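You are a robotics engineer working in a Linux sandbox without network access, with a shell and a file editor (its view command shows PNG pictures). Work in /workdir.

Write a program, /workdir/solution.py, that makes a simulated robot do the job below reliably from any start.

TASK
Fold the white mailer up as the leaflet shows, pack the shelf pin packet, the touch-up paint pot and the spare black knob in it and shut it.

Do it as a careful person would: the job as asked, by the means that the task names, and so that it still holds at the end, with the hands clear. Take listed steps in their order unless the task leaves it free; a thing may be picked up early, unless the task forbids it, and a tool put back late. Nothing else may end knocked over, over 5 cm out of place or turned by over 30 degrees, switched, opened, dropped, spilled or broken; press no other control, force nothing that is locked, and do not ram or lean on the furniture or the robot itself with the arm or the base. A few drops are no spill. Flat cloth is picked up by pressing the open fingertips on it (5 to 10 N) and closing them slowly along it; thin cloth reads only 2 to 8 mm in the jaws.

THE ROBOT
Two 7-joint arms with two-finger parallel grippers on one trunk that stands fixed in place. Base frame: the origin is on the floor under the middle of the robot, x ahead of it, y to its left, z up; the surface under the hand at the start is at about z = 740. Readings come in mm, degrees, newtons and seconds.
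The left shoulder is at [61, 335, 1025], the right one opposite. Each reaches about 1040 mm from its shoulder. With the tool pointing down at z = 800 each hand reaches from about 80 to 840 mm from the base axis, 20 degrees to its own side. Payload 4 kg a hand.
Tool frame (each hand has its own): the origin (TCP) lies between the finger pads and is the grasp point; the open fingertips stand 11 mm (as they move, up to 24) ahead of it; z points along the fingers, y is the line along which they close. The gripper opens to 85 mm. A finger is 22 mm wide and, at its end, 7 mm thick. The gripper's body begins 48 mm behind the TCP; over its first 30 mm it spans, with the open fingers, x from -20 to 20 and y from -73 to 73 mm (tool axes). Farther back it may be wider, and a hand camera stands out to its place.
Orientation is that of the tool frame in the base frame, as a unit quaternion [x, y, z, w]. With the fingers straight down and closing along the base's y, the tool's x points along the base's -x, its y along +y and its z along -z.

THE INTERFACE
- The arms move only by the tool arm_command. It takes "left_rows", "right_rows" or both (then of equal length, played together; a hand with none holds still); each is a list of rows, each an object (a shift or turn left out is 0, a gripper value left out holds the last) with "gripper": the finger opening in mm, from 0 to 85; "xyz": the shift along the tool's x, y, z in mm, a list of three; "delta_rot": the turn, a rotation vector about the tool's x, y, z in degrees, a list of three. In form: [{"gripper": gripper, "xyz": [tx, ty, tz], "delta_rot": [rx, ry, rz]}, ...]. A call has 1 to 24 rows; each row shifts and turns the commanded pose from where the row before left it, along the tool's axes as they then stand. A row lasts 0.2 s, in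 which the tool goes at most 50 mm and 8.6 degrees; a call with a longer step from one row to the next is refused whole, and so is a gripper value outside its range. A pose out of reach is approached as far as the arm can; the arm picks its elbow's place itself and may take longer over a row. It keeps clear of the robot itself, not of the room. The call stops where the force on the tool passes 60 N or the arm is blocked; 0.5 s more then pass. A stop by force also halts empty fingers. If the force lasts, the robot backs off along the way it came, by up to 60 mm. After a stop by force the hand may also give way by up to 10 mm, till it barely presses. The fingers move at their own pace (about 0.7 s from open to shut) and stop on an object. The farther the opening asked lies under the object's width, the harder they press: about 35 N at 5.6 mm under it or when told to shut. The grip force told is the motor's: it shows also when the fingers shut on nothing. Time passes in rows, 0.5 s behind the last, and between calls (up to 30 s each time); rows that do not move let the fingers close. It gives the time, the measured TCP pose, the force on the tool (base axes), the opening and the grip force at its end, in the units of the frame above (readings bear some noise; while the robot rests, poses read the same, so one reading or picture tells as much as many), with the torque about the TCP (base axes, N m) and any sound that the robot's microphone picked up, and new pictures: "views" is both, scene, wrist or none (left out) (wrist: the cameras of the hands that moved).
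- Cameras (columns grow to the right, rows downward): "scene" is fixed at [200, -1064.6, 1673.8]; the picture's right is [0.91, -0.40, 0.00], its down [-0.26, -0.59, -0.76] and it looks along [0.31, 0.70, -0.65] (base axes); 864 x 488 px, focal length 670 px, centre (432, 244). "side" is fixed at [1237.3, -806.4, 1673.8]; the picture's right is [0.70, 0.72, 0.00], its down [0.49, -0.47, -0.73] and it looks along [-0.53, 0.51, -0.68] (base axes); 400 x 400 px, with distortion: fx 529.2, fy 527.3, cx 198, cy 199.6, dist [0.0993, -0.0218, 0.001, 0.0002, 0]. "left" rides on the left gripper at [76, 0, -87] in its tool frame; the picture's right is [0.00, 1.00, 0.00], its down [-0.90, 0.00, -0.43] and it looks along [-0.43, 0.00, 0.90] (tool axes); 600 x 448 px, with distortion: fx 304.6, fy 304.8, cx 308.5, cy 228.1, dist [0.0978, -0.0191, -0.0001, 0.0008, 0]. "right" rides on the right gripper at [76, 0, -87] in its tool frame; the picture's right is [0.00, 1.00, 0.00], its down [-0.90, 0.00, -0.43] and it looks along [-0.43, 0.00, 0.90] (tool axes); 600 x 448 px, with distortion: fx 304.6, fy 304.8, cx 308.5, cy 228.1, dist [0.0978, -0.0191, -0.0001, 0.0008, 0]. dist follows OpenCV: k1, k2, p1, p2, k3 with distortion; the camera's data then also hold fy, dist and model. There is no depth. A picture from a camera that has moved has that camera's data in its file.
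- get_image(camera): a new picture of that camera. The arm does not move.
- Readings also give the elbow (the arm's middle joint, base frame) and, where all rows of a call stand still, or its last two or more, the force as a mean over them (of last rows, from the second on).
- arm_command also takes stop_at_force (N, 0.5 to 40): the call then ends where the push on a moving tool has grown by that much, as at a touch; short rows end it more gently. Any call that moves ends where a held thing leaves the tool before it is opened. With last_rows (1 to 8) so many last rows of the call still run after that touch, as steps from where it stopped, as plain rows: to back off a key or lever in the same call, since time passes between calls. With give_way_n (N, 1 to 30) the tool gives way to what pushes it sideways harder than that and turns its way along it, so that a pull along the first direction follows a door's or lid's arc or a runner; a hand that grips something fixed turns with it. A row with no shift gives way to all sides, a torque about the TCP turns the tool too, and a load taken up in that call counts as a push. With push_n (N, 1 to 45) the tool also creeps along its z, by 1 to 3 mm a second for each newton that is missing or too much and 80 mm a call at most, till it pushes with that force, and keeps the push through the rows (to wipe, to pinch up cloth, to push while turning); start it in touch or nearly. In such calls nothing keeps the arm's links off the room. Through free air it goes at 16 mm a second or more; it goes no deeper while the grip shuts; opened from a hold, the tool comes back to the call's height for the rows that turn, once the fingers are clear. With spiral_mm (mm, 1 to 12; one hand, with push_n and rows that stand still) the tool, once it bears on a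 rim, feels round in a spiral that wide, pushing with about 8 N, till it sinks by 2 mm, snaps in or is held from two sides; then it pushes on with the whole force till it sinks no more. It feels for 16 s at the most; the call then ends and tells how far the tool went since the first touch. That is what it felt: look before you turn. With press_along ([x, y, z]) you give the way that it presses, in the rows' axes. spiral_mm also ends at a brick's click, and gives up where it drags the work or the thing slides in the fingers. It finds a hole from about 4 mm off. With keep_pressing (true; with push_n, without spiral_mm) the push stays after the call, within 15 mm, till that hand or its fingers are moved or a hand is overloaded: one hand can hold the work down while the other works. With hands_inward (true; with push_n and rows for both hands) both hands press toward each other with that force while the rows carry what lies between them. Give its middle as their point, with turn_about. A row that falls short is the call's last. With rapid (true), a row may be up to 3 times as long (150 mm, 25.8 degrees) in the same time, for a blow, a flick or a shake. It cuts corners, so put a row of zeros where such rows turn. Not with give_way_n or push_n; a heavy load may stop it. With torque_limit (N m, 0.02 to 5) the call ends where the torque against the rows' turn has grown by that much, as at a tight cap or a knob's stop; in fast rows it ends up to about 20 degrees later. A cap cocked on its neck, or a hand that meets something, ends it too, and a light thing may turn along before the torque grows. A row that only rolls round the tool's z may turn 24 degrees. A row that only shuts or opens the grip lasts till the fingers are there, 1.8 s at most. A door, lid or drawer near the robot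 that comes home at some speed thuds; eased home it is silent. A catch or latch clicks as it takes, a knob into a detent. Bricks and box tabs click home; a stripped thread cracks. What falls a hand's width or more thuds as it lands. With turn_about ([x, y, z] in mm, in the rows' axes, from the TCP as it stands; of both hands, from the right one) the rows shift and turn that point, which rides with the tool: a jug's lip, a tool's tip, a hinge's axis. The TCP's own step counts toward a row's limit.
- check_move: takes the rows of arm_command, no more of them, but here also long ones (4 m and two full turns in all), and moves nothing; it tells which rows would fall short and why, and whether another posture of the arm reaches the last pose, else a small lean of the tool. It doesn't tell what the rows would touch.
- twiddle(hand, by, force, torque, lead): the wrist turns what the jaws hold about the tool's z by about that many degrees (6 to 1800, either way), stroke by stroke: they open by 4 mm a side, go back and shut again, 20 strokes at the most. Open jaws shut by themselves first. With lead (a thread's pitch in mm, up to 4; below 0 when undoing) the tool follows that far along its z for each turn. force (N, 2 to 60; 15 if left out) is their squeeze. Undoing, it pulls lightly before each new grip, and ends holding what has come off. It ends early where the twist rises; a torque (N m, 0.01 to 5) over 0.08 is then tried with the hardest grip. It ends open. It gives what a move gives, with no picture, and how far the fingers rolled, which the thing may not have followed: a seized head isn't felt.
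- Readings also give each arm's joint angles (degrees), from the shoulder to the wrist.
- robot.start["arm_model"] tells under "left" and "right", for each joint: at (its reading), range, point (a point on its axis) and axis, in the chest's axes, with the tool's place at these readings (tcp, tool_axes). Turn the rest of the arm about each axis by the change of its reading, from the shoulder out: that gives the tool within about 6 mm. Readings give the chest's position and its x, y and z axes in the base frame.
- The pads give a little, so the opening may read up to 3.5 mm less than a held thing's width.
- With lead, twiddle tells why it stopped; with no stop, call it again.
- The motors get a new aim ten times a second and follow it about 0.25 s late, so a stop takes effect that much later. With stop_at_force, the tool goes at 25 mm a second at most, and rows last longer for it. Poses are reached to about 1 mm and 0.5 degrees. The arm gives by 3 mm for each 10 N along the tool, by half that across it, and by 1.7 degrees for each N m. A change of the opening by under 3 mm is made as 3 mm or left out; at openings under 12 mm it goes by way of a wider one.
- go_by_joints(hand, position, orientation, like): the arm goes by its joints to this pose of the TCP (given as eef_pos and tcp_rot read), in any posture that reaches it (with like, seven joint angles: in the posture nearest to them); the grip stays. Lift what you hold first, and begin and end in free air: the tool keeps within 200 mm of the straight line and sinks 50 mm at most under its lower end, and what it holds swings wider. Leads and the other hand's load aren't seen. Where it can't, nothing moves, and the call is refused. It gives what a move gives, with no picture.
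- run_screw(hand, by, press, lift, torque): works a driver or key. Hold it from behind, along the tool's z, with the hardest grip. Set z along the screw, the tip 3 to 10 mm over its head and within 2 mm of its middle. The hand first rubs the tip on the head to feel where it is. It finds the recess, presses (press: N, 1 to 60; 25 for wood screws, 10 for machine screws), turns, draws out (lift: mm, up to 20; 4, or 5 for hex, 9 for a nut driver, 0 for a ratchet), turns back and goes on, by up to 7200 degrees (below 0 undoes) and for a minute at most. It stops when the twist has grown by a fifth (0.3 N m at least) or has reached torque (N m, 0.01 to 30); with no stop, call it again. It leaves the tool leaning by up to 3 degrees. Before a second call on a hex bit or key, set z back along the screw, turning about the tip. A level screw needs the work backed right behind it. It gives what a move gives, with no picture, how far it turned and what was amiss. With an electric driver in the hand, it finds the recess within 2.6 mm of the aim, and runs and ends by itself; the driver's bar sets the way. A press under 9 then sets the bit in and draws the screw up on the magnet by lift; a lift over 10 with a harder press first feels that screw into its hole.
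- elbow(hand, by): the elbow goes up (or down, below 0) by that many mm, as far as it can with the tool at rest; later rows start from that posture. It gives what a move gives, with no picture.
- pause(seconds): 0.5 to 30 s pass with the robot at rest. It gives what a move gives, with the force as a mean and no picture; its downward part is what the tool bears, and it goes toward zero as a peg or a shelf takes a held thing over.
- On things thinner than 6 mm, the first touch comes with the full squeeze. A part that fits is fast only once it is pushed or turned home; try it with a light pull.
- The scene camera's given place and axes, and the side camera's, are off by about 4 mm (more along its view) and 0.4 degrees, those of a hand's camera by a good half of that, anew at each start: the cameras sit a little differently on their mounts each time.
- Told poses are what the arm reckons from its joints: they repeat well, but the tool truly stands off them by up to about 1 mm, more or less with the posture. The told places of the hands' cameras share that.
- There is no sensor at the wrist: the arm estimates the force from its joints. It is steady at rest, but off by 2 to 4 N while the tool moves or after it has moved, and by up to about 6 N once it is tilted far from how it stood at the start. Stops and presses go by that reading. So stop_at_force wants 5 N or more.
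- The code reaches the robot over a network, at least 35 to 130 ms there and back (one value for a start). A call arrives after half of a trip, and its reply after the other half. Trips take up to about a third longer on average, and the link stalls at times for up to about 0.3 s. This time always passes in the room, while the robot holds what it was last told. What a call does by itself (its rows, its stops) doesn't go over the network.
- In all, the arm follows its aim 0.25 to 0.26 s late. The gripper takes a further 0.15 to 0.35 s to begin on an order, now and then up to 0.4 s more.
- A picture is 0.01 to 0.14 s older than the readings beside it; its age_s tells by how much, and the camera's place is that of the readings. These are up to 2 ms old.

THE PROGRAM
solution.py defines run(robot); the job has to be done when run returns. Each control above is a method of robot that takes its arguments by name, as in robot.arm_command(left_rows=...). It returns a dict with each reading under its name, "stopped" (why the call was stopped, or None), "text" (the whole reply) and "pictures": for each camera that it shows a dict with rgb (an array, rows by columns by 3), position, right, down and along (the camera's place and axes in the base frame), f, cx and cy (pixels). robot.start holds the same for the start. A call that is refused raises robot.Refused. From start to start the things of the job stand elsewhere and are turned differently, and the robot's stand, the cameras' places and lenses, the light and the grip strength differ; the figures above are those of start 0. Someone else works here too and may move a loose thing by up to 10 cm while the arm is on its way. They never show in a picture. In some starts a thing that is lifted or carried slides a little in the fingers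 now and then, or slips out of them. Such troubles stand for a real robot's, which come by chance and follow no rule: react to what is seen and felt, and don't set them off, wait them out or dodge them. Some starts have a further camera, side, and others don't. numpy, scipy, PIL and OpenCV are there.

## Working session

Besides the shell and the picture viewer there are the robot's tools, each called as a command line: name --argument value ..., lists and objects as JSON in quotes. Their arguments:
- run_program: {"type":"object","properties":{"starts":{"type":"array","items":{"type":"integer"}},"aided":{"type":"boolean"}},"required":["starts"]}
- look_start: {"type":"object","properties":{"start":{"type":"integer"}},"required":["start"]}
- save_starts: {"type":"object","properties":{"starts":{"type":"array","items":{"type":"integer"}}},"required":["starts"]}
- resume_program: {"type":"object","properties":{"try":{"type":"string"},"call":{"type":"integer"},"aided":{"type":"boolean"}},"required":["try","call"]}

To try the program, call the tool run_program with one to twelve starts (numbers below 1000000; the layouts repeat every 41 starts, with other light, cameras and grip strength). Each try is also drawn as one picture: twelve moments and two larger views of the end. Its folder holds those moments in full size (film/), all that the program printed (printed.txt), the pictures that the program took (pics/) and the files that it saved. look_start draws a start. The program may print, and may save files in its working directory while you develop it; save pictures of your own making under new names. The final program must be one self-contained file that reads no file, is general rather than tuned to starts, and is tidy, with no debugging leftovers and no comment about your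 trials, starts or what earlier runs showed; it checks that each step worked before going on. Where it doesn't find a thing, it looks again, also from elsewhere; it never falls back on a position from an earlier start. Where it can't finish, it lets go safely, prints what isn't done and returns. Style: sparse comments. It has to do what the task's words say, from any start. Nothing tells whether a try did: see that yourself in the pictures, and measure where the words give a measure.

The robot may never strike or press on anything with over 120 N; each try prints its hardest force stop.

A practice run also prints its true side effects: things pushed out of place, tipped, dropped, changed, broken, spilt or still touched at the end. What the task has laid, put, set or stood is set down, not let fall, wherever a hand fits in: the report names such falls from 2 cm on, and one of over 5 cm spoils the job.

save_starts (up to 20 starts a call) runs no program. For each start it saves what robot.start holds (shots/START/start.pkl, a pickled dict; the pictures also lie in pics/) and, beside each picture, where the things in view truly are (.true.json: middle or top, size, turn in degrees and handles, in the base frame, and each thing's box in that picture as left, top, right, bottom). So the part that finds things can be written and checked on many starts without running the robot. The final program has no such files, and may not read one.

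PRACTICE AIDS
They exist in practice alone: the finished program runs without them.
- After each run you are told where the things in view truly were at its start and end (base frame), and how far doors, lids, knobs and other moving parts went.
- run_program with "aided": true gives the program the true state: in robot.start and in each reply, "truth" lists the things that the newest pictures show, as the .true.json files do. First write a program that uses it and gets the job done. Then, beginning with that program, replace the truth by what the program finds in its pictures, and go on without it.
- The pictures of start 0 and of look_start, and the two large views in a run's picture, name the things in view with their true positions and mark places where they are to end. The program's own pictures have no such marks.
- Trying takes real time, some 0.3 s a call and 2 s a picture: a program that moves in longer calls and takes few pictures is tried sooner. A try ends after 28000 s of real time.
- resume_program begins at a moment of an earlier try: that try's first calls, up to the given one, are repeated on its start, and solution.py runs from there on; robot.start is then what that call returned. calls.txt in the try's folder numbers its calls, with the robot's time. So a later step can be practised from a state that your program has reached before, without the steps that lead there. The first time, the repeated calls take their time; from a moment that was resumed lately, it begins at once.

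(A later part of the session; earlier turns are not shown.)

```bash
cd /workdir && wc -l src/*.py && cat src/h_fold.py
```

```text
  110 src/a_geom.py
  152 src/b_arms.py
  106 src/c_view.py
  205 src/d_mailer.py
  118 src/e_things.py
   65 src/f_route.py
  137 src/g_bench.py
  374 src/h_fold.py
  158 src/i_pack.py
   62 src/j_shut.py
   77 src/k_job.py
   18 src/l_run.py
 1582 total


class Fold(Bench):
    """The folds, in the mailer's frame: X to its right, Y toward the lid."""
    held, lean = None, 0

    def router(self):
        return Router(self.table, self.things, self.folds)

    def flat_wishes(self, *zones):
        near = self.table.near
        return (near + 165, near + 180, 625), (-260, -130, 40), zones

    def stroke(self, router, frames, ends):
        """Fingertip spots that drag the mailer by two of its points through as many of the frames as they can."""
        start, table, pivot = self.box, self.table, (ends[0] + ends[1]) / 2
        stroke = []
        for frame in [start] + frames:
            # The card slips under the fingers, so they go farther than it has to.
            middle = start.out(pivot) + (frame.out(pivot) - start.out(pivot)) / 0.8
            tips = middle + (ends - pivot) @ turn(UP, start.yaw + (frame.yaw - start.yaw) / 0.68).T
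            if abs(wrap(bearing_of(tips[0] - tips[1]) - 90)) > 52 or np.linalg.norm(tips - start.out(ends), axis=1).max() > 150:
                break
            atts = [aim(90 * SIDE[hand], 120 * SIDE[hand], 24) for hand in HANDS]
            spots = {hand: Spot(tip + UP * sole(att), att, grip=SHUT) for hand, tip, att in zip(HANDS, tips, atts)}
            if (min(table.at(table.inside, tips)) < 18 or min(table.at(table.cloth, tips)) < 12
                    or min(table.at(table.standing, tips)) < 70 or max(table.at(router.solid, tips)) > 0
                    or not all(280 < np.linalg.norm(stretch(hand, spot)) < REACH for hand, spot in spots.items())):
                break
            stroke.append(spots)
        return stroke

    def drag(self, router, frames):
        """Two fingertips drag the flat mailer. They press near panel corners, where it turns most easily."""
        points = [vec(*p, 3) for p in whole((72, -88), (76, -46), (76, 46), (62, 112), (60, 205), (104, -76), (104, 76), (135, 0))]
        pairs = [np.array([p, q]) for p in points for q in points if 155 < np.linalg.norm(p - q) < 300]
        pairs.sort(key=lambda ends: np.linalg.norm(ends.mean(0) - 50 * EY) - 0.5 * np.linalg.norm(ends[0] - ends[1]))
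        stroke = max((self.stroke(router, frames, ends) for ends in pairs), key=len)
        if len(stroke) < 2:
            raise Failed('there is no room to drag the mailer')
        self.travel({hand: stroke[0][hand].moved(15 * UP) for hand in HANDS})
        self.arms.move({hand: [stroke[0][hand].moved(-5 * UP)] for hand in HANDS}, step=6)
        self.arms.move({hand: [spots[hand].moved(-5 * UP) for spots in stroke[:1] * 4 + stroke] for hand in HANDS},
                       step=12, push_n=14)
        self.arms.back_off(*HANDS)

    def lay_out(self):
        """Drags the flat mailer till its lid points to the right and its front edge is free."""
        wishes = self.flat_wishes((patch(-8, 68, -158, -100), 3, 0.3), (patch(-20, 60, 265, 322), 3, 0.03))
        for strokes in range(14):
            router = self.router()
            if abs(wrap(self.box.yaw - 180)) < 7 and router.gain(self.box, 180, *wishes) < 40 + 10 * strokes:
                return
            self.drag(router, router.way(self.box, 180, *wishes))
            self.inspect('right', y=70)
        raise Failed('the flat mailer could not be turned')

    def touch(self, x, y, z, att, grip=SHUT):
        """The lowest corner of the fingertips at this height."""
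        return self.box.spot([x, y, z + sole(att)], att, grip=grip)

    def bear(self, hand, force):
        """Lowers a fingertip from just over the card till it presses about this hard."""
        free = self.arms.force(hand)[2]
        for most in (9, 5, 4, 4, 3, 3):
            missing = force - (self.arms.force(hand)[2] - free)
            if missing < 4:
                return
            self.go(hand, self.arms.shifted(hand, -UP * min(0.3 * missing + 1, most)), step=3)

    def hold_down(self, hand, x, y, att, grip=SHUT):
        self.go(hand, self.touch(x, y, 70, att, grip), self.touch(x, y, 25, att, grip))
        self.go(hand, self.touch(x, y, 6, att, grip), step=5)
        self.bear(hand, 25)

    def scoop(self, hand, x, edge):
        """One finger lifts the edge by friction, the other steps under it. The camera faces the lid."""
        S, out = self.box.spot, np.sign(edge)
        first, second = vec(-11 * out, 23.75, 22.5), vec(-11 * out, -23.75, 22.5)

        def att(yaw, roll, lean):
            return turned(aim(90 - out * yaw), (EY, -roll), (EX, -out * lean))

        def at(outward, z, dx=23.75):
            return [x + dx, edge + out * outward, z]

        level = att(5, 0, 0)
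        self.go(hand, S(at(10, 80), level, first, 40), S(at(10, 12), level, first))
        self.go(hand, S(at(10, -1.5), level, first), S(at(-6, -1.5), level, first), S(at(-7, 15), level, first),
                S(at(-8, 32), level, first), S(at(-8, 32), att(5, 12, 0), first), S(at(-7, 32), att(5, 12, 45), first),
                S(at(-5, 32), att(-8, 12, 45), first), S(at(-14, 18, -23.75), att(-8, 0, 45), second),
                S(at(-14, 18, -23.75), att(0, 0, 45), second), step=4, swing=5)
        self.go(hand, *[S(at(inward, z, 0), att(0, 0, lean), vec(-11 * out, 0, 24), SHUT)
                        for inward, z, lean in ((-14, 18, 45), (-29, 31, 55))], step=4, swing=2)

    def wall_spot(self, out, x, angle, radius, lean):
        """The fingertip's upper edge on the outer face of the front (-1) or back (1) wall."""
        return self.box.spot([x, out * (56.5 + radius * cosd(angle) + 1.5 * sind(angle)),
                              1.5 + radius * sind(angle) - 1.5 * cosd(angle)],
                             aim(90, 90 * out, lean), vec(-11 * out, 0, 24))

    def push_wall(self, hand, out, x, angles, radius, leans, step=10):
        way = np.broadcast(angles, radius, np.interp(angles, [90, 140], leans))
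        self.go(hand, *[self.wall_spot(out, x, *stage) for stage in way], step=step)

    def front_wall(self):
        """Creases are bent well past upright and held there, as the card springs back."""
        if self.folds['front'] < 30:
            self.lay_out()
        S = self.box.spot
        self.travel({'left': S([30, -135, 150], aim(90), grip=40), 'right': S([30, 170, 150], aim(90), grip=SHUT)})
        self.hold_down('right', 30, 170, aim(90))
        self.scoop('left', 30, -114.8)
        # The card would slip off the finger if let go, so the holder slides to the base in touch with it.
        self.go('right', self.touch(30, 170, 1, aim(90)), step=3)
        self.go('right', *[self.touch(30, y, z, aim(90, 90, lean)) for y, z, lean in ((100, 1.5, 35), (55, 3, 35), (3, 7, 35))], step=8)
        self.bear('right', 22)
        self.box = Frame(*self.box.out([0, -4, 0]), self.box.yaw)
        self.push_wall('left', -1, 30, np.linspace(45, 151, 15), 47, (50, 30))
        self.folds.update({'front': 88, ('ear', 1, -1): -16, ('ear', -1, -1): -16})
        self.arms.wait(9)
        self.push_wall('left', -1, 30, np.linspace(142, 55, 9), 47, (45, 30), step=15)
        self.arms.move({h: [self.arms.shifted(h, UP * 15), self.arms.shifted(h, UP * 110)] for h in HANDS}, step=15)

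    def hold_side(self):
        """Two fingertips on the flat side wall keep the mailer from turning, clear of the lid's way."""
        self.hold_down('left', 138, -18, aim(0, 0, 32), 36)

    def raise_lid(self):
        wishes = self.flat_wishes((patch(-20, 60, 265, 322), 3, 1))
        if self.router().gain(self.box, 180, *wishes) > 60:
            self.take_front_wall('left')
            self.slide('left', self.router().way(self.box, 180, *wishes))
            self.let_go('left')
            self.inspect('right', y=70)
        S, leaning = self.box.spot, aim(90, 0, 38)
        self.travel({'left': S([20, -15, 110], leaning, grip=SHUT), 'right': S([20, 290, 120], aim(90), grip=40)})
        self.hold_down('left', 20, -15, leaning)
        self.scoop('right', 20, 278)
        self.go('left', self.touch(20, -15, -1, leaning), step=3)
        self.go('left', self.touch(20, -15, 14, leaning), step=0.75)
        self.go('left', self.arms.shifted('left', UP * 30))
        self.hold_side()
        self.folds['back'] = 65
        self.push_wall('right', 1, 20, np.linspace(12, 114, 20), 188, (48, 48), step=20)
        self.push_wall('right', 1, 20, np.linspace(105, 45, 8), 188, (52, 52), step=20)
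        self.go('right', self.wall_spot(1, 20, 45, 280, 52))

    def back_wall(self):
        """The lid serves as a lever at first; the last of the crease needs a push close to it."""
        if self.folds['back'] < 40:
            self.raise_lid()
        else:
            self.travel({'left': self.box.spot([200, -18, 110], aim(0, 0, 32))})
            self.hold_side()
        if not self.read_mailer([self.glance('right', -30, -15)], [['back']], 40, 12, 0.5) or self.folds['back'] < 40:
            raise Failed('the lid did not come up')
        self.travel({'right': self.wall_spot(1, 50, 35, 230, 52)})
        self.folds.update({'back': 87, ('ear', 1, 1): -14, ('ear', -1, 1): -14})
        # The finger draws outward as it pushes, lest the lid's own crease buckle.
        self.push_wall('right', 1, 50, np.linspace(35, 146, 15), np.linspace(72, 80, 15), (52, 32), step=14)
        free = self.arms.force('right')[2]
        for angle in range(150, 167, 4):
            self.push_wall('right', 1, 50, [angle], 80, (52, 32))
            if self.arms.force('right')[2] > free + 10:
                break
        self.arms.wait(20)
        self.push_wall('right', 1, 50, np.linspace(150, 60, 10), 80, (52, 32), step=20)
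        self.go('right', self.wall_spot(1, 50, 40, 170, 40))
        self.lift('left', 120)

    def wall_grip(self, hand, box, back=0, roll=0, grip=None):
        """Hand astride the front wall, leaning to its own side; roll raises the other side of the mailer."""
        side = SIDE[hand]
        rolled, pivot = turn(EY, side * roll), vec(side * 150, 0, 0)
        att = turned(aim(90 + 90 * side, 90 - 90 * side, self.lean), (EY, side * roll))
        at = vec(side * (42 + back * sind(self.lean)), -56.5, 32.5 + back * cosd(self.lean))
        return box.spot(pivot + rolled @ (at - pivot), att, TIP, grip)

    def pinch(self, hand, spot):
        self.go(hand, spot.moved(0, grip=0))
        if not 0.8 < self.arms.width(hand) < 7:
            raise Failed('the card is not between the fingers')

    def take_front_wall(self, hand):
        outward, self.lean = self.box.axes @ vec(0, -7, 0), 15
        self.travel({hand: self.wall_grip(hand, self.box, back=130, grip=46).moved(outward)})
        self.go(hand, self.wall_grip(hand, self.box, back=40).moved(outward))
        self.go(hand, self.wall_grip(hand, self.box).moved(outward), step=10)
        self.pinch(hand, self.wall_grip(hand, self.box))
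        self.held = self.box

    def slide(self, hand, frames):
        way = [self.wall_grip(hand, frame).moved(1.5 * UP) for frame in frames]
        self.box = self.held = frames[-1]
        self.go(hand, *way, self.wall_grip(hand, self.held), step=20, swing=5, carrying=True)

    def lean_away(self, hand):
        """Takes the wall anew, out of the other hand's way. Turning the mailer at this lean would flip the wrist."""
        self.go(hand, self.wall_grip(hand, self.held, grip=22))
        self.lean = 35
        self.go(hand, self.wall_grip(hand, self.held))
        self.pinch(hand, self.wall_grip(hand, self.held))

    def let_go(self, hand):
        self.go(hand, self.wall_grip(hand, self.held, grip=24))
        self.go(hand, *[self.wall_grip(hand, self.held, back) for back in (50, 150)], step=20)

    def flap_spot(self, hinge, angle, clear=0):
        """Fingertip on the outer face of an ear or wing folded by angle about its upright hinge."""
        side, end = np.sign(hinge[:2])
        along = vec(side * cosd(angle), -end * sind(angle), 0)
        normal = vec(side * sind(angle), end * cosd(angle), 0)
        bearing = 90 - 90 * side + side * end * np.interp(angle, [30, 150], [20, -20])
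        att = aim(bearing, bearing, 42)
        R = matrix(att)
        reach = 11 * abs(R[:, 0] @ normal) + 9.5 * abs(R[:, 1] @ normal)
        return self.box.spot(hinge + 34 * along + (1.5 + reach + clear) * normal, att, grip=SHUT)

    def fold_flap(self, hand, name, hinge, most):
        outward = self.box.axes @ vec(SIDE[hand], 0, 0)
        start = self.flap_spot(hinge, -25, 25)
        self.travel({hand: start.moved(50 * outward + 100 * UP)})
        self.go(hand, start.moved(20 * outward))
        self.go(hand, self.flap_spot(hinge, -25, 12), *[self.flap_spot(hinge, a) for a in np.linspace(-10, most, 14)], step=10)
        self.folds[name] = 95
        self.arms.wait(7)
        self.go(hand, *[self.flap_spot(hinge, a) for a in np.linspace(145, 70, 6)], step=12)
        self.go(hand, self.arms.shifted(hand, 80 * outward + 60 * UP))

    def set_lid(self, hand):
        """Leaning back, the lid lifts its ear into the side wall's way; leaning forward, it puts its wing there."""
        side = SIDE[hand]

        def at(back=0, bend=0, grip=None):
            att = turned(aim(90 - 90 * side, 90 - 90 * side, 45), (UP, side * bend), (EX, -6))
            return self.box.spot([side * (100 + back), 65 + 23 * sind(bend), 122 + back], att, TIP, grip)

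        self.travel({hand: at(100, grip=80)})
        self.go(hand, at(40))
        self.go(hand, at(), step=12)
        self.pinch(hand, at())
        self.go(hand, at(bend=16), at(bend=16), swing=4)
        self.go(hand, at(bend=10, grip=30))
        self.go(hand, at(45, 10), at(100), step=15)

    def square_ears(self, hand):
        """An ear that stands out, even a little, pins the side wall down."""
        def at(outward, z):
            bearing = 90 - 90 * SIDE[hand]
            return self.box.spot([SIDE[hand] * outward, 0, z], aim(bearing, bearing, 45), grip=26)

        self.travel({hand: at(200, 100)})
        self.go(hand, at(135, 22))
        self.go(hand, at(84, 22), at(120, 22), step=10)
        self.go(hand, at(210, 100))

    def roll_in(self, hand):
        """Raises the side wall and rolls its inner half over the ears."""
        side, holder = SIDE[hand], OTHER[hand]

        def at(outward, z, lean, grip=SHUT):
            point = vec(0, side * (grip / 2 + 3.75), fingertip(grip))
            return self.box.spot([side * outward, 0, z], aim(270, 90 - 90 * side, lean), point, grip)

        def rising(a, grip):
            return at(88.3 + 106 * cosd(a) + 6 * sind(a), 1.5 + 106 * sind(a) - 6 * cosd(a), 45, grip)

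        def rolling(a):
            return at(85 - 45 * sind(a) + 6 * cosd(a), 60 + 45 * cosd(a) + 3 * sind(a), np.interp(a, [20, 110], [45, 5]), 52)

        self.set_lid(hand)
        if self.folds['inner', side] < 30:
            self.square_ears(hand)
            self.travel({hand: at(245, 110, 45)})
            self.go(holder, *[self.wall_grip(holder, self.held, roll=r) for r in (2, 4, 6, 8)], carrying=True)
            self.go(hand, at(240, 22, 45))
            self.go(hand, at(192, 22, 45), step=10)
            self.go(holder, self.wall_grip(holder, self.held), step=5, swing=2)
            self.ease(hand, *[rising(a, SHUT) for a in range(20, 61, 8)], *[rising(60, 52)] * 3,
                      *[rising(a, 52) for a in range(68, 101, 8)], *[rolling(a) for a in range(30, 61, 10)])
        else:
            self.travel({hand: at(170, 130, 45, 52)})
            self.ease(hand, at(160, 77, 45, 52), at(62, 80, 42, 52))
        self.ease(hand, *[rolling(a) for a in range(70, 121, 10)])

    def astride(self, side, outward, z, grip=None):
        return self.box.spot([side * outward, 0, z], aim(270), grip=grip)

    def lock_wall(self, hand):
        """Squeezes the doubled wall till its tabs click into their slots, and presses its top flat."""
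        side = SIDE[hand]
        at = partial(self.astride, side)
        self.arms.clicks = self.tabs[side]
        self.ease(hand, at(71, 29, 44), at(74.5, 20, 37), step=3, swing=2)
        for _ in range(4):
            self.ease(hand, at(76.5, 13, 33), step=2)
            # The tabs ride up over the base, so the fingers rise with them as they close.
            self.go(hand, at(80, 15, 26), at(83, 18, 18), step=1)
            self.go(hand, at(84, 18), at(84, 18, 0))
            if self.arms.width(hand) < 12:
                # The inner finger keeps the tabs over their slots and strokes them down.
                self.go(hand, at(89.5, 18), at(89.5, 18, 13), at(89.5, 8), at(85, 8), step=1)
            if self.arms.clicks:
                break
        self.go(hand, at(85, 12), at(85, 12, 26 if self.arms.clicks else 46))
        self.ease(hand, at(85, 80), force=14)
        # Turned across the wall, the fingertips cannot miss its inner half or get astride it.
        for y in (-12, -30, -20):
            over = self.box.spot([side * 82, y, 80], aim(270 + 38 * side), grip=SHUT)
            self.go(hand, over.moved(5 * UP), over, over)
            free = self.arms.force(hand)[2]
            self.go(hand, over.moved(-23 * UP), step=3)
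            if self.arms.force(hand)[2] > free + 4:
                self.arms.press(hand, 24)
            self.tabs[side] = self.arms.clicks
            if self.tabs[side] >= 2:
                return

    def check_hold(self, hand, ears):
        """The hold fixes the mailer's place but for a shift along the wall, and a look gives that."""
        views = [self.glance(hand, SIDE[hand] * 150, 0)]
        if not self.read_mailer(views, [[ear] for ear in ears], least=0.5):
            views += [self.glance(hand, SIDE[hand] * 190, y, at=(SIDE[hand] * 130, 0)) for y in (-80, 80)]
            if not self.read_mailer(views, [[ear] for ear in ears], least=0.4):
                raise Failed('the mailer was lost from view')
        x, y, _ = self.held.into(self.box.origin)
        if abs(x) > 20 or abs(y) > 14 or abs(wrap(self.box.yaw - self.held.yaw)) > 8:
            raise Failed('the mailer slipped')
        self.box = Frame(*self.held.out([x, 0, 0]), self.held.yaw)

    def side(self, hand):
        """Ears and wall of one side, while the other hand holds the front wall."""
        side, holder, near = SIDE[hand], OTHER[hand], self.table.near
        zones = [(patch(side * 200, side * 265, -30, 30), 3, 0), (patch(side * 85, side * 165, -130, 130), 2, 0),
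                 (patch(side * 100, side * 320, -190, 60), 0.15, 0), (patch(side * -40, side * -85, -95, -50), 2, 0)]
        self.travel({hand: self.aside(hand)})
        self.take_front_wall(holder)
        self.slide(holder, self.router().way(self.box, 90, (max(near + 90, 480), max(near + 110, 505), 550), (-330, -180, -20), zones))
        self.lean_away(holder)
        ears = [('ear', side, end) for end in (-1, 1)] if self.folds['inner', side] < 30 else []
        for tries in range(4):
            self.check_hold(hand, ears)
            flat = [ear for ear in ears if self.folds[ear] < 50]
            if not flat:
                break
            if tries == 3:
                raise Failed('an ear would not stay in')
            for ear in flat:
                self.fold_flap(hand, ear, vec(side * 85, ear[2] * 58, 18), 165 if ear[2] > 0 else 160)
        if self.folds['inner', side] < 90:
            self.roll_in(hand)
        else:
            self.travel({hand: self.astride(side, 71, 100, 44)})
        self.folds.update(dict.fromkeys(ears + ['front', 'back'] + [(part, side) for part in SIDE_WALL], 90))
        self.lock_wall(hand)
        self.let_go(holder)

    def lid_grip(self, hand, back=0, grip=None):
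        """Hand astride the upright lid and its tuck flap, leaning to its own side."""
        side = SIDE[hand]
        return self.box.spot([side * (40 + back * sind(35)), 57.5, 163 + back * cosd(35)],
                             aim(90 + 90 * side, 90 - 90 * side, 35), TIP, grip)

    def wing(self, hand):
        holder, name = OTHER[hand], ('wing', SIDE[hand])
        self.travel({hand: self.aside(hand)})
        self.travel({holder: self.lid_grip(holder, 130, 50)})
        self.go(holder, self.lid_grip(holder, 90))
        self.go(holder, self.lid_grip(holder), step=15)
        self.pinch(holder, self.lid_grip(holder))
        self.fold_flap(hand, name, vec(SIDE[hand] * 77, 57.5, 128), 165)
        self.go(holder, self.lid_grip(holder, grip=30))
        self.go(holder, self.lid_grip(holder, 90), self.lid_grip(holder, 150), step=20)
```

```bash
cd /workdir && cat src/g_bench.py && cat dev.py && cat D B S L
```

```text
PARK = {'left': vec(510, 400, 1080), 'right': vec(510, -520, 1080)}
POSTURE = [-19, 16, -45, 86, 11, 82, -26]


class Bench:
    """What is known of the table, and the moves that find it out."""

    def __init__(self, robot):
        self.robot, self.arms = robot, Arms(robot)
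        self.error = {hand: np.zeros(6) for hand in HANDS}
        self.box, self.table, self.things, self.packed = None, None, {}, set()
        self.folds, self.tabs = dict.fromkeys(PANELS, 0), {1: 0, -1: 0}

    def go(self, hand, *spots, **options):
        return self.arms.move({hand: list(spots)}, **options)

    def ease(self, hand, *spots, step=5, swing=8, force=22):
        """A move that should meet no more than the spring of the card."""
        if self.go(hand, *spots, step=step, swing=swing, stop_at_force=force):
            raise Failed('the card is caught')

    def lift(self, hand, by=50):
        self.go(hand, self.arms.shifted(hand, UP * 15), step=5)
        self.go(hand, reachable(hand, self.arms.shifted(hand, UP * by)))

    def mailer(self):
        return slabs(self.box, self.folds)

    def travel(self, ways, again=True):
        """Each hand goes to its spot over the top of everything; an arm that winds up on the way starts afresh."""
        self.settle(*filter(self.arms.twisted, ways))
        clear = max([TABLE + 50] + [slab[:, 2].max() for slab in self.mailer()]) + 45 if self.box else TABLE + 280
        routes = {}
        for hand, spot in ways.items():
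            start, end = self.arms.told(hand), spot.place_of(TIP)
            over = [Spot([*start[:2], max(start[2], clear)], self.arms.att[hand]),
                    Spot([*end[:2], max(end[2], clear)], spot.att, grip=spot.grip)]
            routes[hand] = [reachable(hand, s) for s in over] + [spot]
        try:
            self.arms.move(routes)
            awry = list(filter(self.arms.twisted, ways))
        except OutOfReach:
            if not again:
                raise
            awry = list(ways)
        if awry and again:
            self.settle(*awry)
            self.travel(ways, False)

    def settle(self, *hands):
        """The arms rise and take the elbow-up posture from which each step starts."""
        hands = [hand for hand in hands if np.linalg.norm(self.arms.pos[hand] - PARK[hand]) > 5]
        rise = {hand: TABLE + 320 - self.arms.pos[hand][2] for hand in hands}
        with suppress(OutOfReach):
            self.arms.move({hand: [reachable(hand, self.arms.shifted(hand, UP * rise[hand]))] for hand in hands if rise[hand] > 20})
        waiting = sorted(hands, reverse=True) * 2
        while waiting:
            hand = waiting.pop(0)
            try:
                self.arms.note(self.robot.go_by_joints(hand=hand, position=PARK[hand].tolist(),
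                                                       orientation=[1, 0, 0, 0], like=POSTURE))
                waiting = [h for h in waiting if h != hand]
            except self.robot.Refused:
                with suppress(OutOfReach):
                    self.go(hand, Spot(PARK[hand], self.arms.att[hand], TCP))
            self.arms.adopt(hand)

    def view(self, hand):
        self.arms.wait(0.5)
        return View(hand, self.robot.get_image(camera=hand)['pictures'][hand], self.arms, self.error, self.table)

    def look(self, hand, target, eye, bearings=range(0, 360, 30)):
        """A picture of the target from this far off it, at the bearing that neither cramps nor stretches the arm."""
        def pose(bearing):
            sight = matrix(aim(bearing)) @ vec(-sind(10), 0, cosd(10))
            axis = np.cross(eye, sight) / np.linalg.norm(eye)
            return Spot(target + eye, turned(aim(bearing), (axis, math.degrees(1))), CAMERA, SHUT)

        spot = min(map(pose, bearings), key=lambda s: abs(np.hypot(*stretch(hand, s)[:2]) - 490))
        self.travel({hand: reachable(hand, spot)})
        return self.view(hand)

    def look_round(self, looks):
        views = []
        for hand, x, y, bearing in looks:
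            self.settle(OTHER[hand])
            views.append(self.look(hand, vec(x, y, TABLE), 450 * UP - 80 * heading(bearing), [bearing]))
        return views

    def survey(self):
        """Finds the flat mailer and the things, and trues the hand cameras on the mailer's outline."""
        views = []
        for looks in ([('right', 650, -330, -15), ('right', 560, -200, 85), ('left', 560, -40, -100), ('left', 680, 40, 0)],
                      [('left', 480, 150, 20), ('left', 760, 170, -20), ('right', 480, -250, 30), ('right', 760, -150, 20)]):
            views += self.look_round(looks)
            box = search_mailer(views, {}, vec(560, -150, TABLE), 300, range(0, 360, 4))
            box, _, share = fit_mailer(views, box, {}, calibrate=True)
            if share > 0.7:
                self.box = box
                self.table = Table(views, self.mailer())
                self.things = find_things(views, list(SOLIDS), self.mailer(), self.table)
                if len(self.things) == len(SOLIDS):
                    return
        if not self.box:
            raise Failed('the mailer was not found')

    def read_mailer(self, views, doubtful, radius=120, swing=40, least=0.65):
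        """Updates the mailer's place and its doubtful folds. Returns whether the views bear them out."""
        box, folds, share = locate_mailer(views, self.box, self.folds, doubtful, radius, swing)
        if share > least:
            self.box = box
            self.folds.update({name: min(folds[name], 92) for names in doubtful for name in names})
        return share > least

    def aside(self, hand):
        return Spot([490, self.box.origin[1] + 400 * SIDE[hand], TABLE + 280], aim(0, 90 * SIDE[hand], 10), grip=SHUT)

    def glance(self, hand, x=0, y=-15, height=400, at=None):
        """A picture of the mailer from over this point of it."""
        target = self.box.out([*(at or (x, y)), 0])
        return self.look(hand, target, self.box.out([x, y, height]) - target, [self.box.yaw - 90, self.box.yaw + 90])

    def inspect(self, hand, *doubtful, y=-15, also=None):
        """Finds the mailer anew, from other sides too where one look is not enough. Returns the view from over it."""
        if np.linalg.norm((self.arms.pos[OTHER[hand]] - self.box.origin)[:2]) < 380:
            self.travel({OTHER[hand]: self.aside(OTHER[hand])})
        for _ in range(3):
            expected, views = self.box, [self.glance(hand, 0, y)] + [self.glance(hand, *eye, at=(0, 0)) for eye in also or []]
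            if not self.read_mailer(views, doubtful):
                views += [self.glance(hand, x, y, 470) for x, y in ((-110, -40), (110, 40))]
                if not self.read_mailer(views, doubtful, 240, 88, 0.45):
                    raise Failed('the mailer was not found again')
            if np.linalg.norm(self.box.origin - expected.origin) < 40:
                break
        return views[0]
import glob,pickle
for f in sorted(glob.glob('/workdir/src/[a-z]_*.py')): exec(compile(open(f).read(),f,'exec'),globals())
np.set_printoptions(suppress=True,linewidth=200,precision=1)
_log=[]
def print(*a):
    if not _log: _log.append(open('log.txt','w'))
    _log[0].write(' '.join(str(x) for x in a)+'\n'); _log[0].flush()
SKIP=('time:','left_','right_','chest ','left joints','right joints','stops so far','truth')
import traceback
def caller(): return '/'.join([f.name for f in traceback.extract_stack() if '/src/' in f.filename and f.name not in('go','move','note','<lambda>')][-2:])
class Spy:
    def __init__(s,r): s._r=r; s.start=r.start; s.Refused=r.Refused; s.n=0; s.T={}
    def __getattr__(s,k):
        f=getattr(s._r,k)
        def g(*a,**kw):
            r=f(*a,**kw); s.n+=1
            if k=='get_image':
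                t=r.get('truth'); t=t['things'] if isinstance(t,dict) else t
                for x in t or []: s.T[x['name']]=x
            elif k!='check_move':
                ex=[l[:130].replace('the held thing left the tool; the commanded pose is now the measured one','left tool').replace(' hand out of reach, approached as far as the arm can',' REACH') for l in r['text'].split('\n') if l and not l.startswith(SKIP)]
                if ex and not (kw.get('stop_at_force') and r['stopped']) and (VERBOSE or not(len(ex)==1 and 'left tool' in ex[0])): print('   note #%d'%s.n,caller(),ex)
            return r
        return g
SHORT={'right':'R','left':'L','front':'f','back':'b','ear':'e','outer':'o','inner':'i','wall':'w','top':'t','lid':'lid','wing':'wing','tuck':'tuck','flap':''}
_seen={}
def state(T):
    new={n:t['now'] for n,t in sorted(T.items()) if 'now' in t and abs(t['now']-_seen.get(n,0))>2.5}; _seen.update(new)
    return ' '.join(f"{''.join(SHORT[w] for w in n.split()[2:])}={v:.0f}" for n,v in new.items())
def truth(robot,cams=('scene','side'),tag=''):
    for c in cams:
        try: robot.get_image(camera=c)
        except robot.Refused: continue
    m=robot.T.get('white mailer',{}); print('#%d'%robot.n,tag,'box',m.get('centre'),m.get('yaw'),m.get('tilt') or '',state(robot.T))
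def show(A,B,tag='',point=TIP,j=False):
    print('   ',tag,*[f"{h[0]} {B.into(A.where(h,point))} F{A.force(h)@B.axes} w{A.width(h):.0f}"+(f" j{np.round(A.now[h+'_joint angles']).astype(int)}" if j else '') for h in HANDS])
_move=Arms.move
def _m(self,ways,*a,**k):
    r=_move(self,ways,*a,**k)
    for h in ways:
        e=self.where(h)-self.told(h); F=np.linalg.norm(self.force(h))
        if np.linalg.norm(e)>6.5 and F<5 and 'back_off' not in caller() or F>38: print('   lag #%d'%self.robot.n,caller(),h,e,round(F),np.round(self.now[h+'_joint angles']).astype(int))
    return r
Arms.move=_m
_fit=fit_mailer; LAST={}
def fit_mailer(*a,**k):
    r=_fit(*a,**k); LAST['share']=r[2]; return r
def nm(k): return k if isinstance(k,str) else k[0][0]+''.join('-+'[int(v>0)] for v in k[1:])
def dump(self):
    pickle.dump({k:v for k,v in self.__dict__.items() if k not in('robot','arms','troubles')},open('state_%03d.pkl'%self.robot.n,'wb'))
def restore(J,f): J.__dict__.update(pickle.load(open(f,'rb')))
def report(self,tag,panels=()):
    m=self.robot.T.get('white mailer'); B=self.box
    print('#%d'%self.robot.n,tag,f"{B.origin[0]:.0f},{B.origin[1]:.0f},{wrap(B.yaw):.0f} q{LAST['share']:.2f}",*[f'{nm(k)}={self.folds[k]:.0f}' for k in panels],
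          *(['| err',vec(*(B.origin[:2]-m['centre'][:2]),wrap(B.yaw-m['yaw'])),state(self.robot.T)] if m else []))
    dump(self)
_read=Bench.read_mailer
def _r(self,views,panels=(),*a,**k):
    if AIDED: self.robot.get_image(camera='scene')
    keep(self,views,panels)
    r=_read(self,views,panels,*a,**k); report(self,caller().split('/')[0]+('' if r else ' NOT FOUND'),[p[0] for p in panels]); return r
Bench.read_mailer=_r; AIDED=0
_li=Pack.look_inside
def _l(self):
    r=_li(self); print('    changed',r.sum()); return r
Pack.look_inside=_l
_sv=Bench.survey
def _s(self):
    _sv(self); report(self,'survey near %d'%self.table.near); print('   ',{n:f.origin[:2].round() for n,f in self.things.items()})
Bench.survey=_s
TN={'front':'front wall','back':'back wall','lid':'lid','tuck':'tuck flap'}
for _s,_n in((1,'right'),(-1,'left')):
    TN.update({('outer',_s):_n+' outer wall',('top',_s):_n+' wall top',('inner',_s):_n+' inner wall',('wing',_s):_n+' lid wing',('ear',_s,-1):_n+' front ear',('ear',_s,1):_n+' back ear'})
def true_folds(T): return {k:T['white mailer '+n]['now'] for k,n in TN.items() if 'white mailer '+n in T}
def oracle():
    def _o(self,views,panels=(),*a,**k):
        R=self.robot; R.get_image(camera='scene'); T=R.T; m=T['white mailer']
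        keep(self,views,panels)
        self.box=Frame(*m['centre'][:2],TABLE,m['yaw']); self.folds.update({k:v for k,v in true_folds(T).items() if k in sum(panels,[]) or k=='back'})
        print('#%d'%R.n,caller().split('/')[0],m['centre'][:2],m['yaw'],state(T)); dump(self)
        return True
    Bench.read_mailer=_o
def keep(self,views,panels):
    import copy
    V=[copy.copy(v) for v in views]
    for v in V: v.rgb=v.rgb.astype(np.float16); v.white=v.card=v.plain=None
    pickle.dump(dict(views=V,box=self.box,folds=dict(self.folds),panels=panels,T=dict(self.robot.T),table=self.table,things=self.things,packed=self.packed),open('read_%03d.pkl'%self.robot.n,'wb'))
def drive(robot,first=0,state=None,last=99,tries=None):
    robot=Spy(robot); J=Job(robot); JOB.append(J)
    try:
        if state: restore(J,'/workdir/runs/'+state+'.pkl'); robot.n=int(state[-3:])
        else: J.settle(*HANDS); J.survey()
        for k,(what,action,check) in enumerate(J.steps()):
            if first<=k<=last:
                if tries==1:
                    action(); J.settle(*HANDS)
                    if not check(): print('CHECK FAILED',k,what); return
                else: J.achieve(what,action,check)
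        J.settle(*HANDS); print('DONE',robot.n)
        if AIDED:
            truth(robot,tag='end'); T=robot.T; m=T['white mailer']; B=Frame(*m['centre'][:2],TABLE,m['yaw'])
            print('END',*[f'{nm(k)}={v:.0f}' for k,v in true_folds(T).items() if abs(v-90)>4.5 and k!='tuck'])
    except Exception: print(traceback.format_exc()[-600:])
def trace(*names,tol=1.0):
    m0=Arms.move; last={}
    def _t(self,ways,*a,**k):
        r=m0(self,ways,*a,**k); R=self.robot
        R.get_image(camera='scene'); f=true_folds(R.T)
        if any(abs(f[n]-last.get(n,1e9))>tol for n in names if n in f):
            last.update(f); fr=[x for x in traceback.extract_stack() if '/src/' in x.filename and x.name not in('go','move','<lambda>')][-1]
            print('   T#%d'%R.n,fr.name,fr.lineno,'t%.0f'%self.now['time'],state(R.T),*[f'{h[0]}{np.linalg.norm(self.force(h)):.0f}N' for h in HANDS])
        return r
    Arms.move=_t
def stepwise(fn_name,keys=('lid','tuck'),cams=('scene','side')):
    g0=Bench.go
    def _g(self,hand,*spots,**o):
        if fn_name not in [f.name for f in traceback.extract_stack()]: return g0(self,hand,*spots,**o)
        ln=[f for f in traceback.extract_stack() if f.name==fn_name][-1].lineno
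        for s in spots:
            r=g0(self,hand,s,**o); R=self.robot
            for c in cams:
                try: R.get_image(camera=c)
                except R.Refused: pass
            f=true_folds(R.T); m=R.T.get('white mailer',{'centre':(0,0,0),'yaw':0}); B=self.box
            print('  S#%d'%R.n,ln,'pt',B.into(self.arms.where(hand,s.point)),'F',(self.arms.force(hand)@B.axes).round(),'box',B.into(m['centre']),'%.0f'%wrap(m['yaw']-B.yaw),m.get('tilt') or '',*[f'{nm(k)}={f[k]:.0f}' for k in keys if k in f])
        return r
    Bench.go=_g
def resume(J,run):
    import os,re
    start=re.search(r'start\d+',os.getcwd()); t=J.robot.start['time']
    for d in glob.glob(f'/workdir/runs/{run}_'+(start[0] if start else '*')):
        for l in open(d+'/calls.txt'):
            n,tt=l.split()[:2]; f=d+'/state_%03d.pkl'%int(n)
            if abs(float(tt)-t)<0.3 and os.path.exists(f): restore(J,f); J.robot.n=int(n); return
    raise Exception('no state '+os.getcwd())
def joints(tol=0):
    m0=Arms.move
    def _t(self,ways,*a,**k):
        try: return m0(self,ways,*a,**k)
        finally:
            for h in ways: print('   J#%d'%self.robot.n,caller(),h,self.told(h).round(),self.att[h].round(),np.round(self.now[h+'_joint angles']).astype(int),np.round(self.now[h+'_elbow']).astype(int))
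    Arms.move=_t
_bear=Fold.bear
def _b(self,hand,force):
    z=self.arms.told(hand)[2]; f=self.arms.force(hand)[2]; _bear(self,hand,force)
    if VERBOSE: print('   bear',hand,'%.0f mm %.0f -> %.0f N'%(z-self.arms.told(hand)[2],f,self.arms.force(hand)[2]))
Fold.bear=_b; VERBOSE=0
def watch():
    m0=Arms.move; was={}
    def _t(self,ways,*a,**k):
        try: return m0(self,ways,*a,**k)
        finally:
            for h in ways:
                j=np.array(self.now[h+'_joint angles']); bad=abs(j[[0,2,4]]).max()>115 or abs(j[6])>170 or j[1]>115 or j[3]>141 or self.now[h+'_elbow'][2]<900
                if bad and not was.get(h): print('   J#%d'%self.robot.n,caller(),h,self.told(h).round(),self.att[h].round(),np.round(j).astype(int))
                was[h]=bad
    Arms.move=_t
def trace2(fns,keys,cams=('scene','side'),pics=False):
    """state after every move inside these functions"""
    m0=Arms.move
    def _t(self,ways,*a,**k):
        st=[x for x in traceback.extract_stack() if '/src/' in x.filename and x.name in fns]
        try: return m0(self,ways,*a,**k)
        finally:
            if st:
                R=self.robot
                for c in cams:
                    try: R.get_image(camera=c)
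                    except R.Refused: pass
                f=true_folds(R.T); B=JOB[0].box; m=R.T['white mailer']
                print(' T#%d'%R.n,st[-1].name[:6],st[-1].lineno,*[f'{h[0]}{B.into(self.where(h))} F{(self.force(h)@B.axes).round().astype(int)} w{self.width(h):.1f}' for h in ways],'box',B.into(m['centre']).round().astype(int),'%.0f'%wrap(m['yaw']-B.yaw),m.get('tilt') or '',*[f'{nm(k)}={f[k]:.0f}' for k in keys if k in f])
    Arms.move=_t
JOB=[]
def wall(s): return [('outer',s),('top',s),('inner',s),('ear',s,-1),('ear',s,1),'back']
def held(J):
    x=J.held.into(J.box.origin)[0]; J.box=Frame(*J.held.out([x,0,0]),J.held.yaw)
def part(robot,state,fn):
    robot=Spy(robot); J=Job(robot); JOB.append(J); restore(J,'/workdir/runs/'+state+'.pkl'); robot.n=int(state[-3:])
    try: fn(J)
    except Exception: print(traceback.format_exc()[-400:])
#!/bin/sh
cd /workdir; printf '%s\n' "import sys; sys.path.insert(0,'/workdir'); import dev" "def run(robot):" "    ${1:-dev.AIDED=1; dev.watch(); dev.drive(robot)}" > solution.py
#!/bin/sh
# build the final solution
cd /workdir; cat src/[a-z]_*.py > solution.py; python -m pyflakes solution.py 2>/dev/null; wc -l solution.py
#!/usr/bin/env python
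import sys,glob,re,os
n=sys.argv[1] if len(sys.argv)>1 else sorted(os.listdir('/workdir/runs'))[-1][:3]
for d in sorted(glob.glob(f'/workdir/runs/{n}_*'),key=lambda d:int(d.split('start')[1])):
    L=open(d+'/log.txt').read().split('\n'); print('==',os.path.basename(d),'drags',sum('lay_out' in l for l in L),'changed',[int(l.split()[1]) for l in L if 'changed' in l])
    for l in L:
        m=re.search(r'q(\d\.\d+).*err \[(.*?)\]',l)
        if m:
            e=[abs(float(x)) for x in m[2].split()]
            odd=re.search(r'(front|back|lid|w[+-]|o[+-])=(\d+) \|',l)
            if float(m[1])<0.75 or max(e[:2])>4 or e[2]>2 or 'NOT' in l or odd and int(odd[2])<80: print(l[:170])
        elif l.strip() and not re.search(r"lock_wall \['heard: click(, click)?'\]|changed|\{'|end box",l): print(l[:200])
#!/bin/bash
cat $(ls -d /workdir/runs/* | tail -${1:-1} | head -1)/log.txt
```

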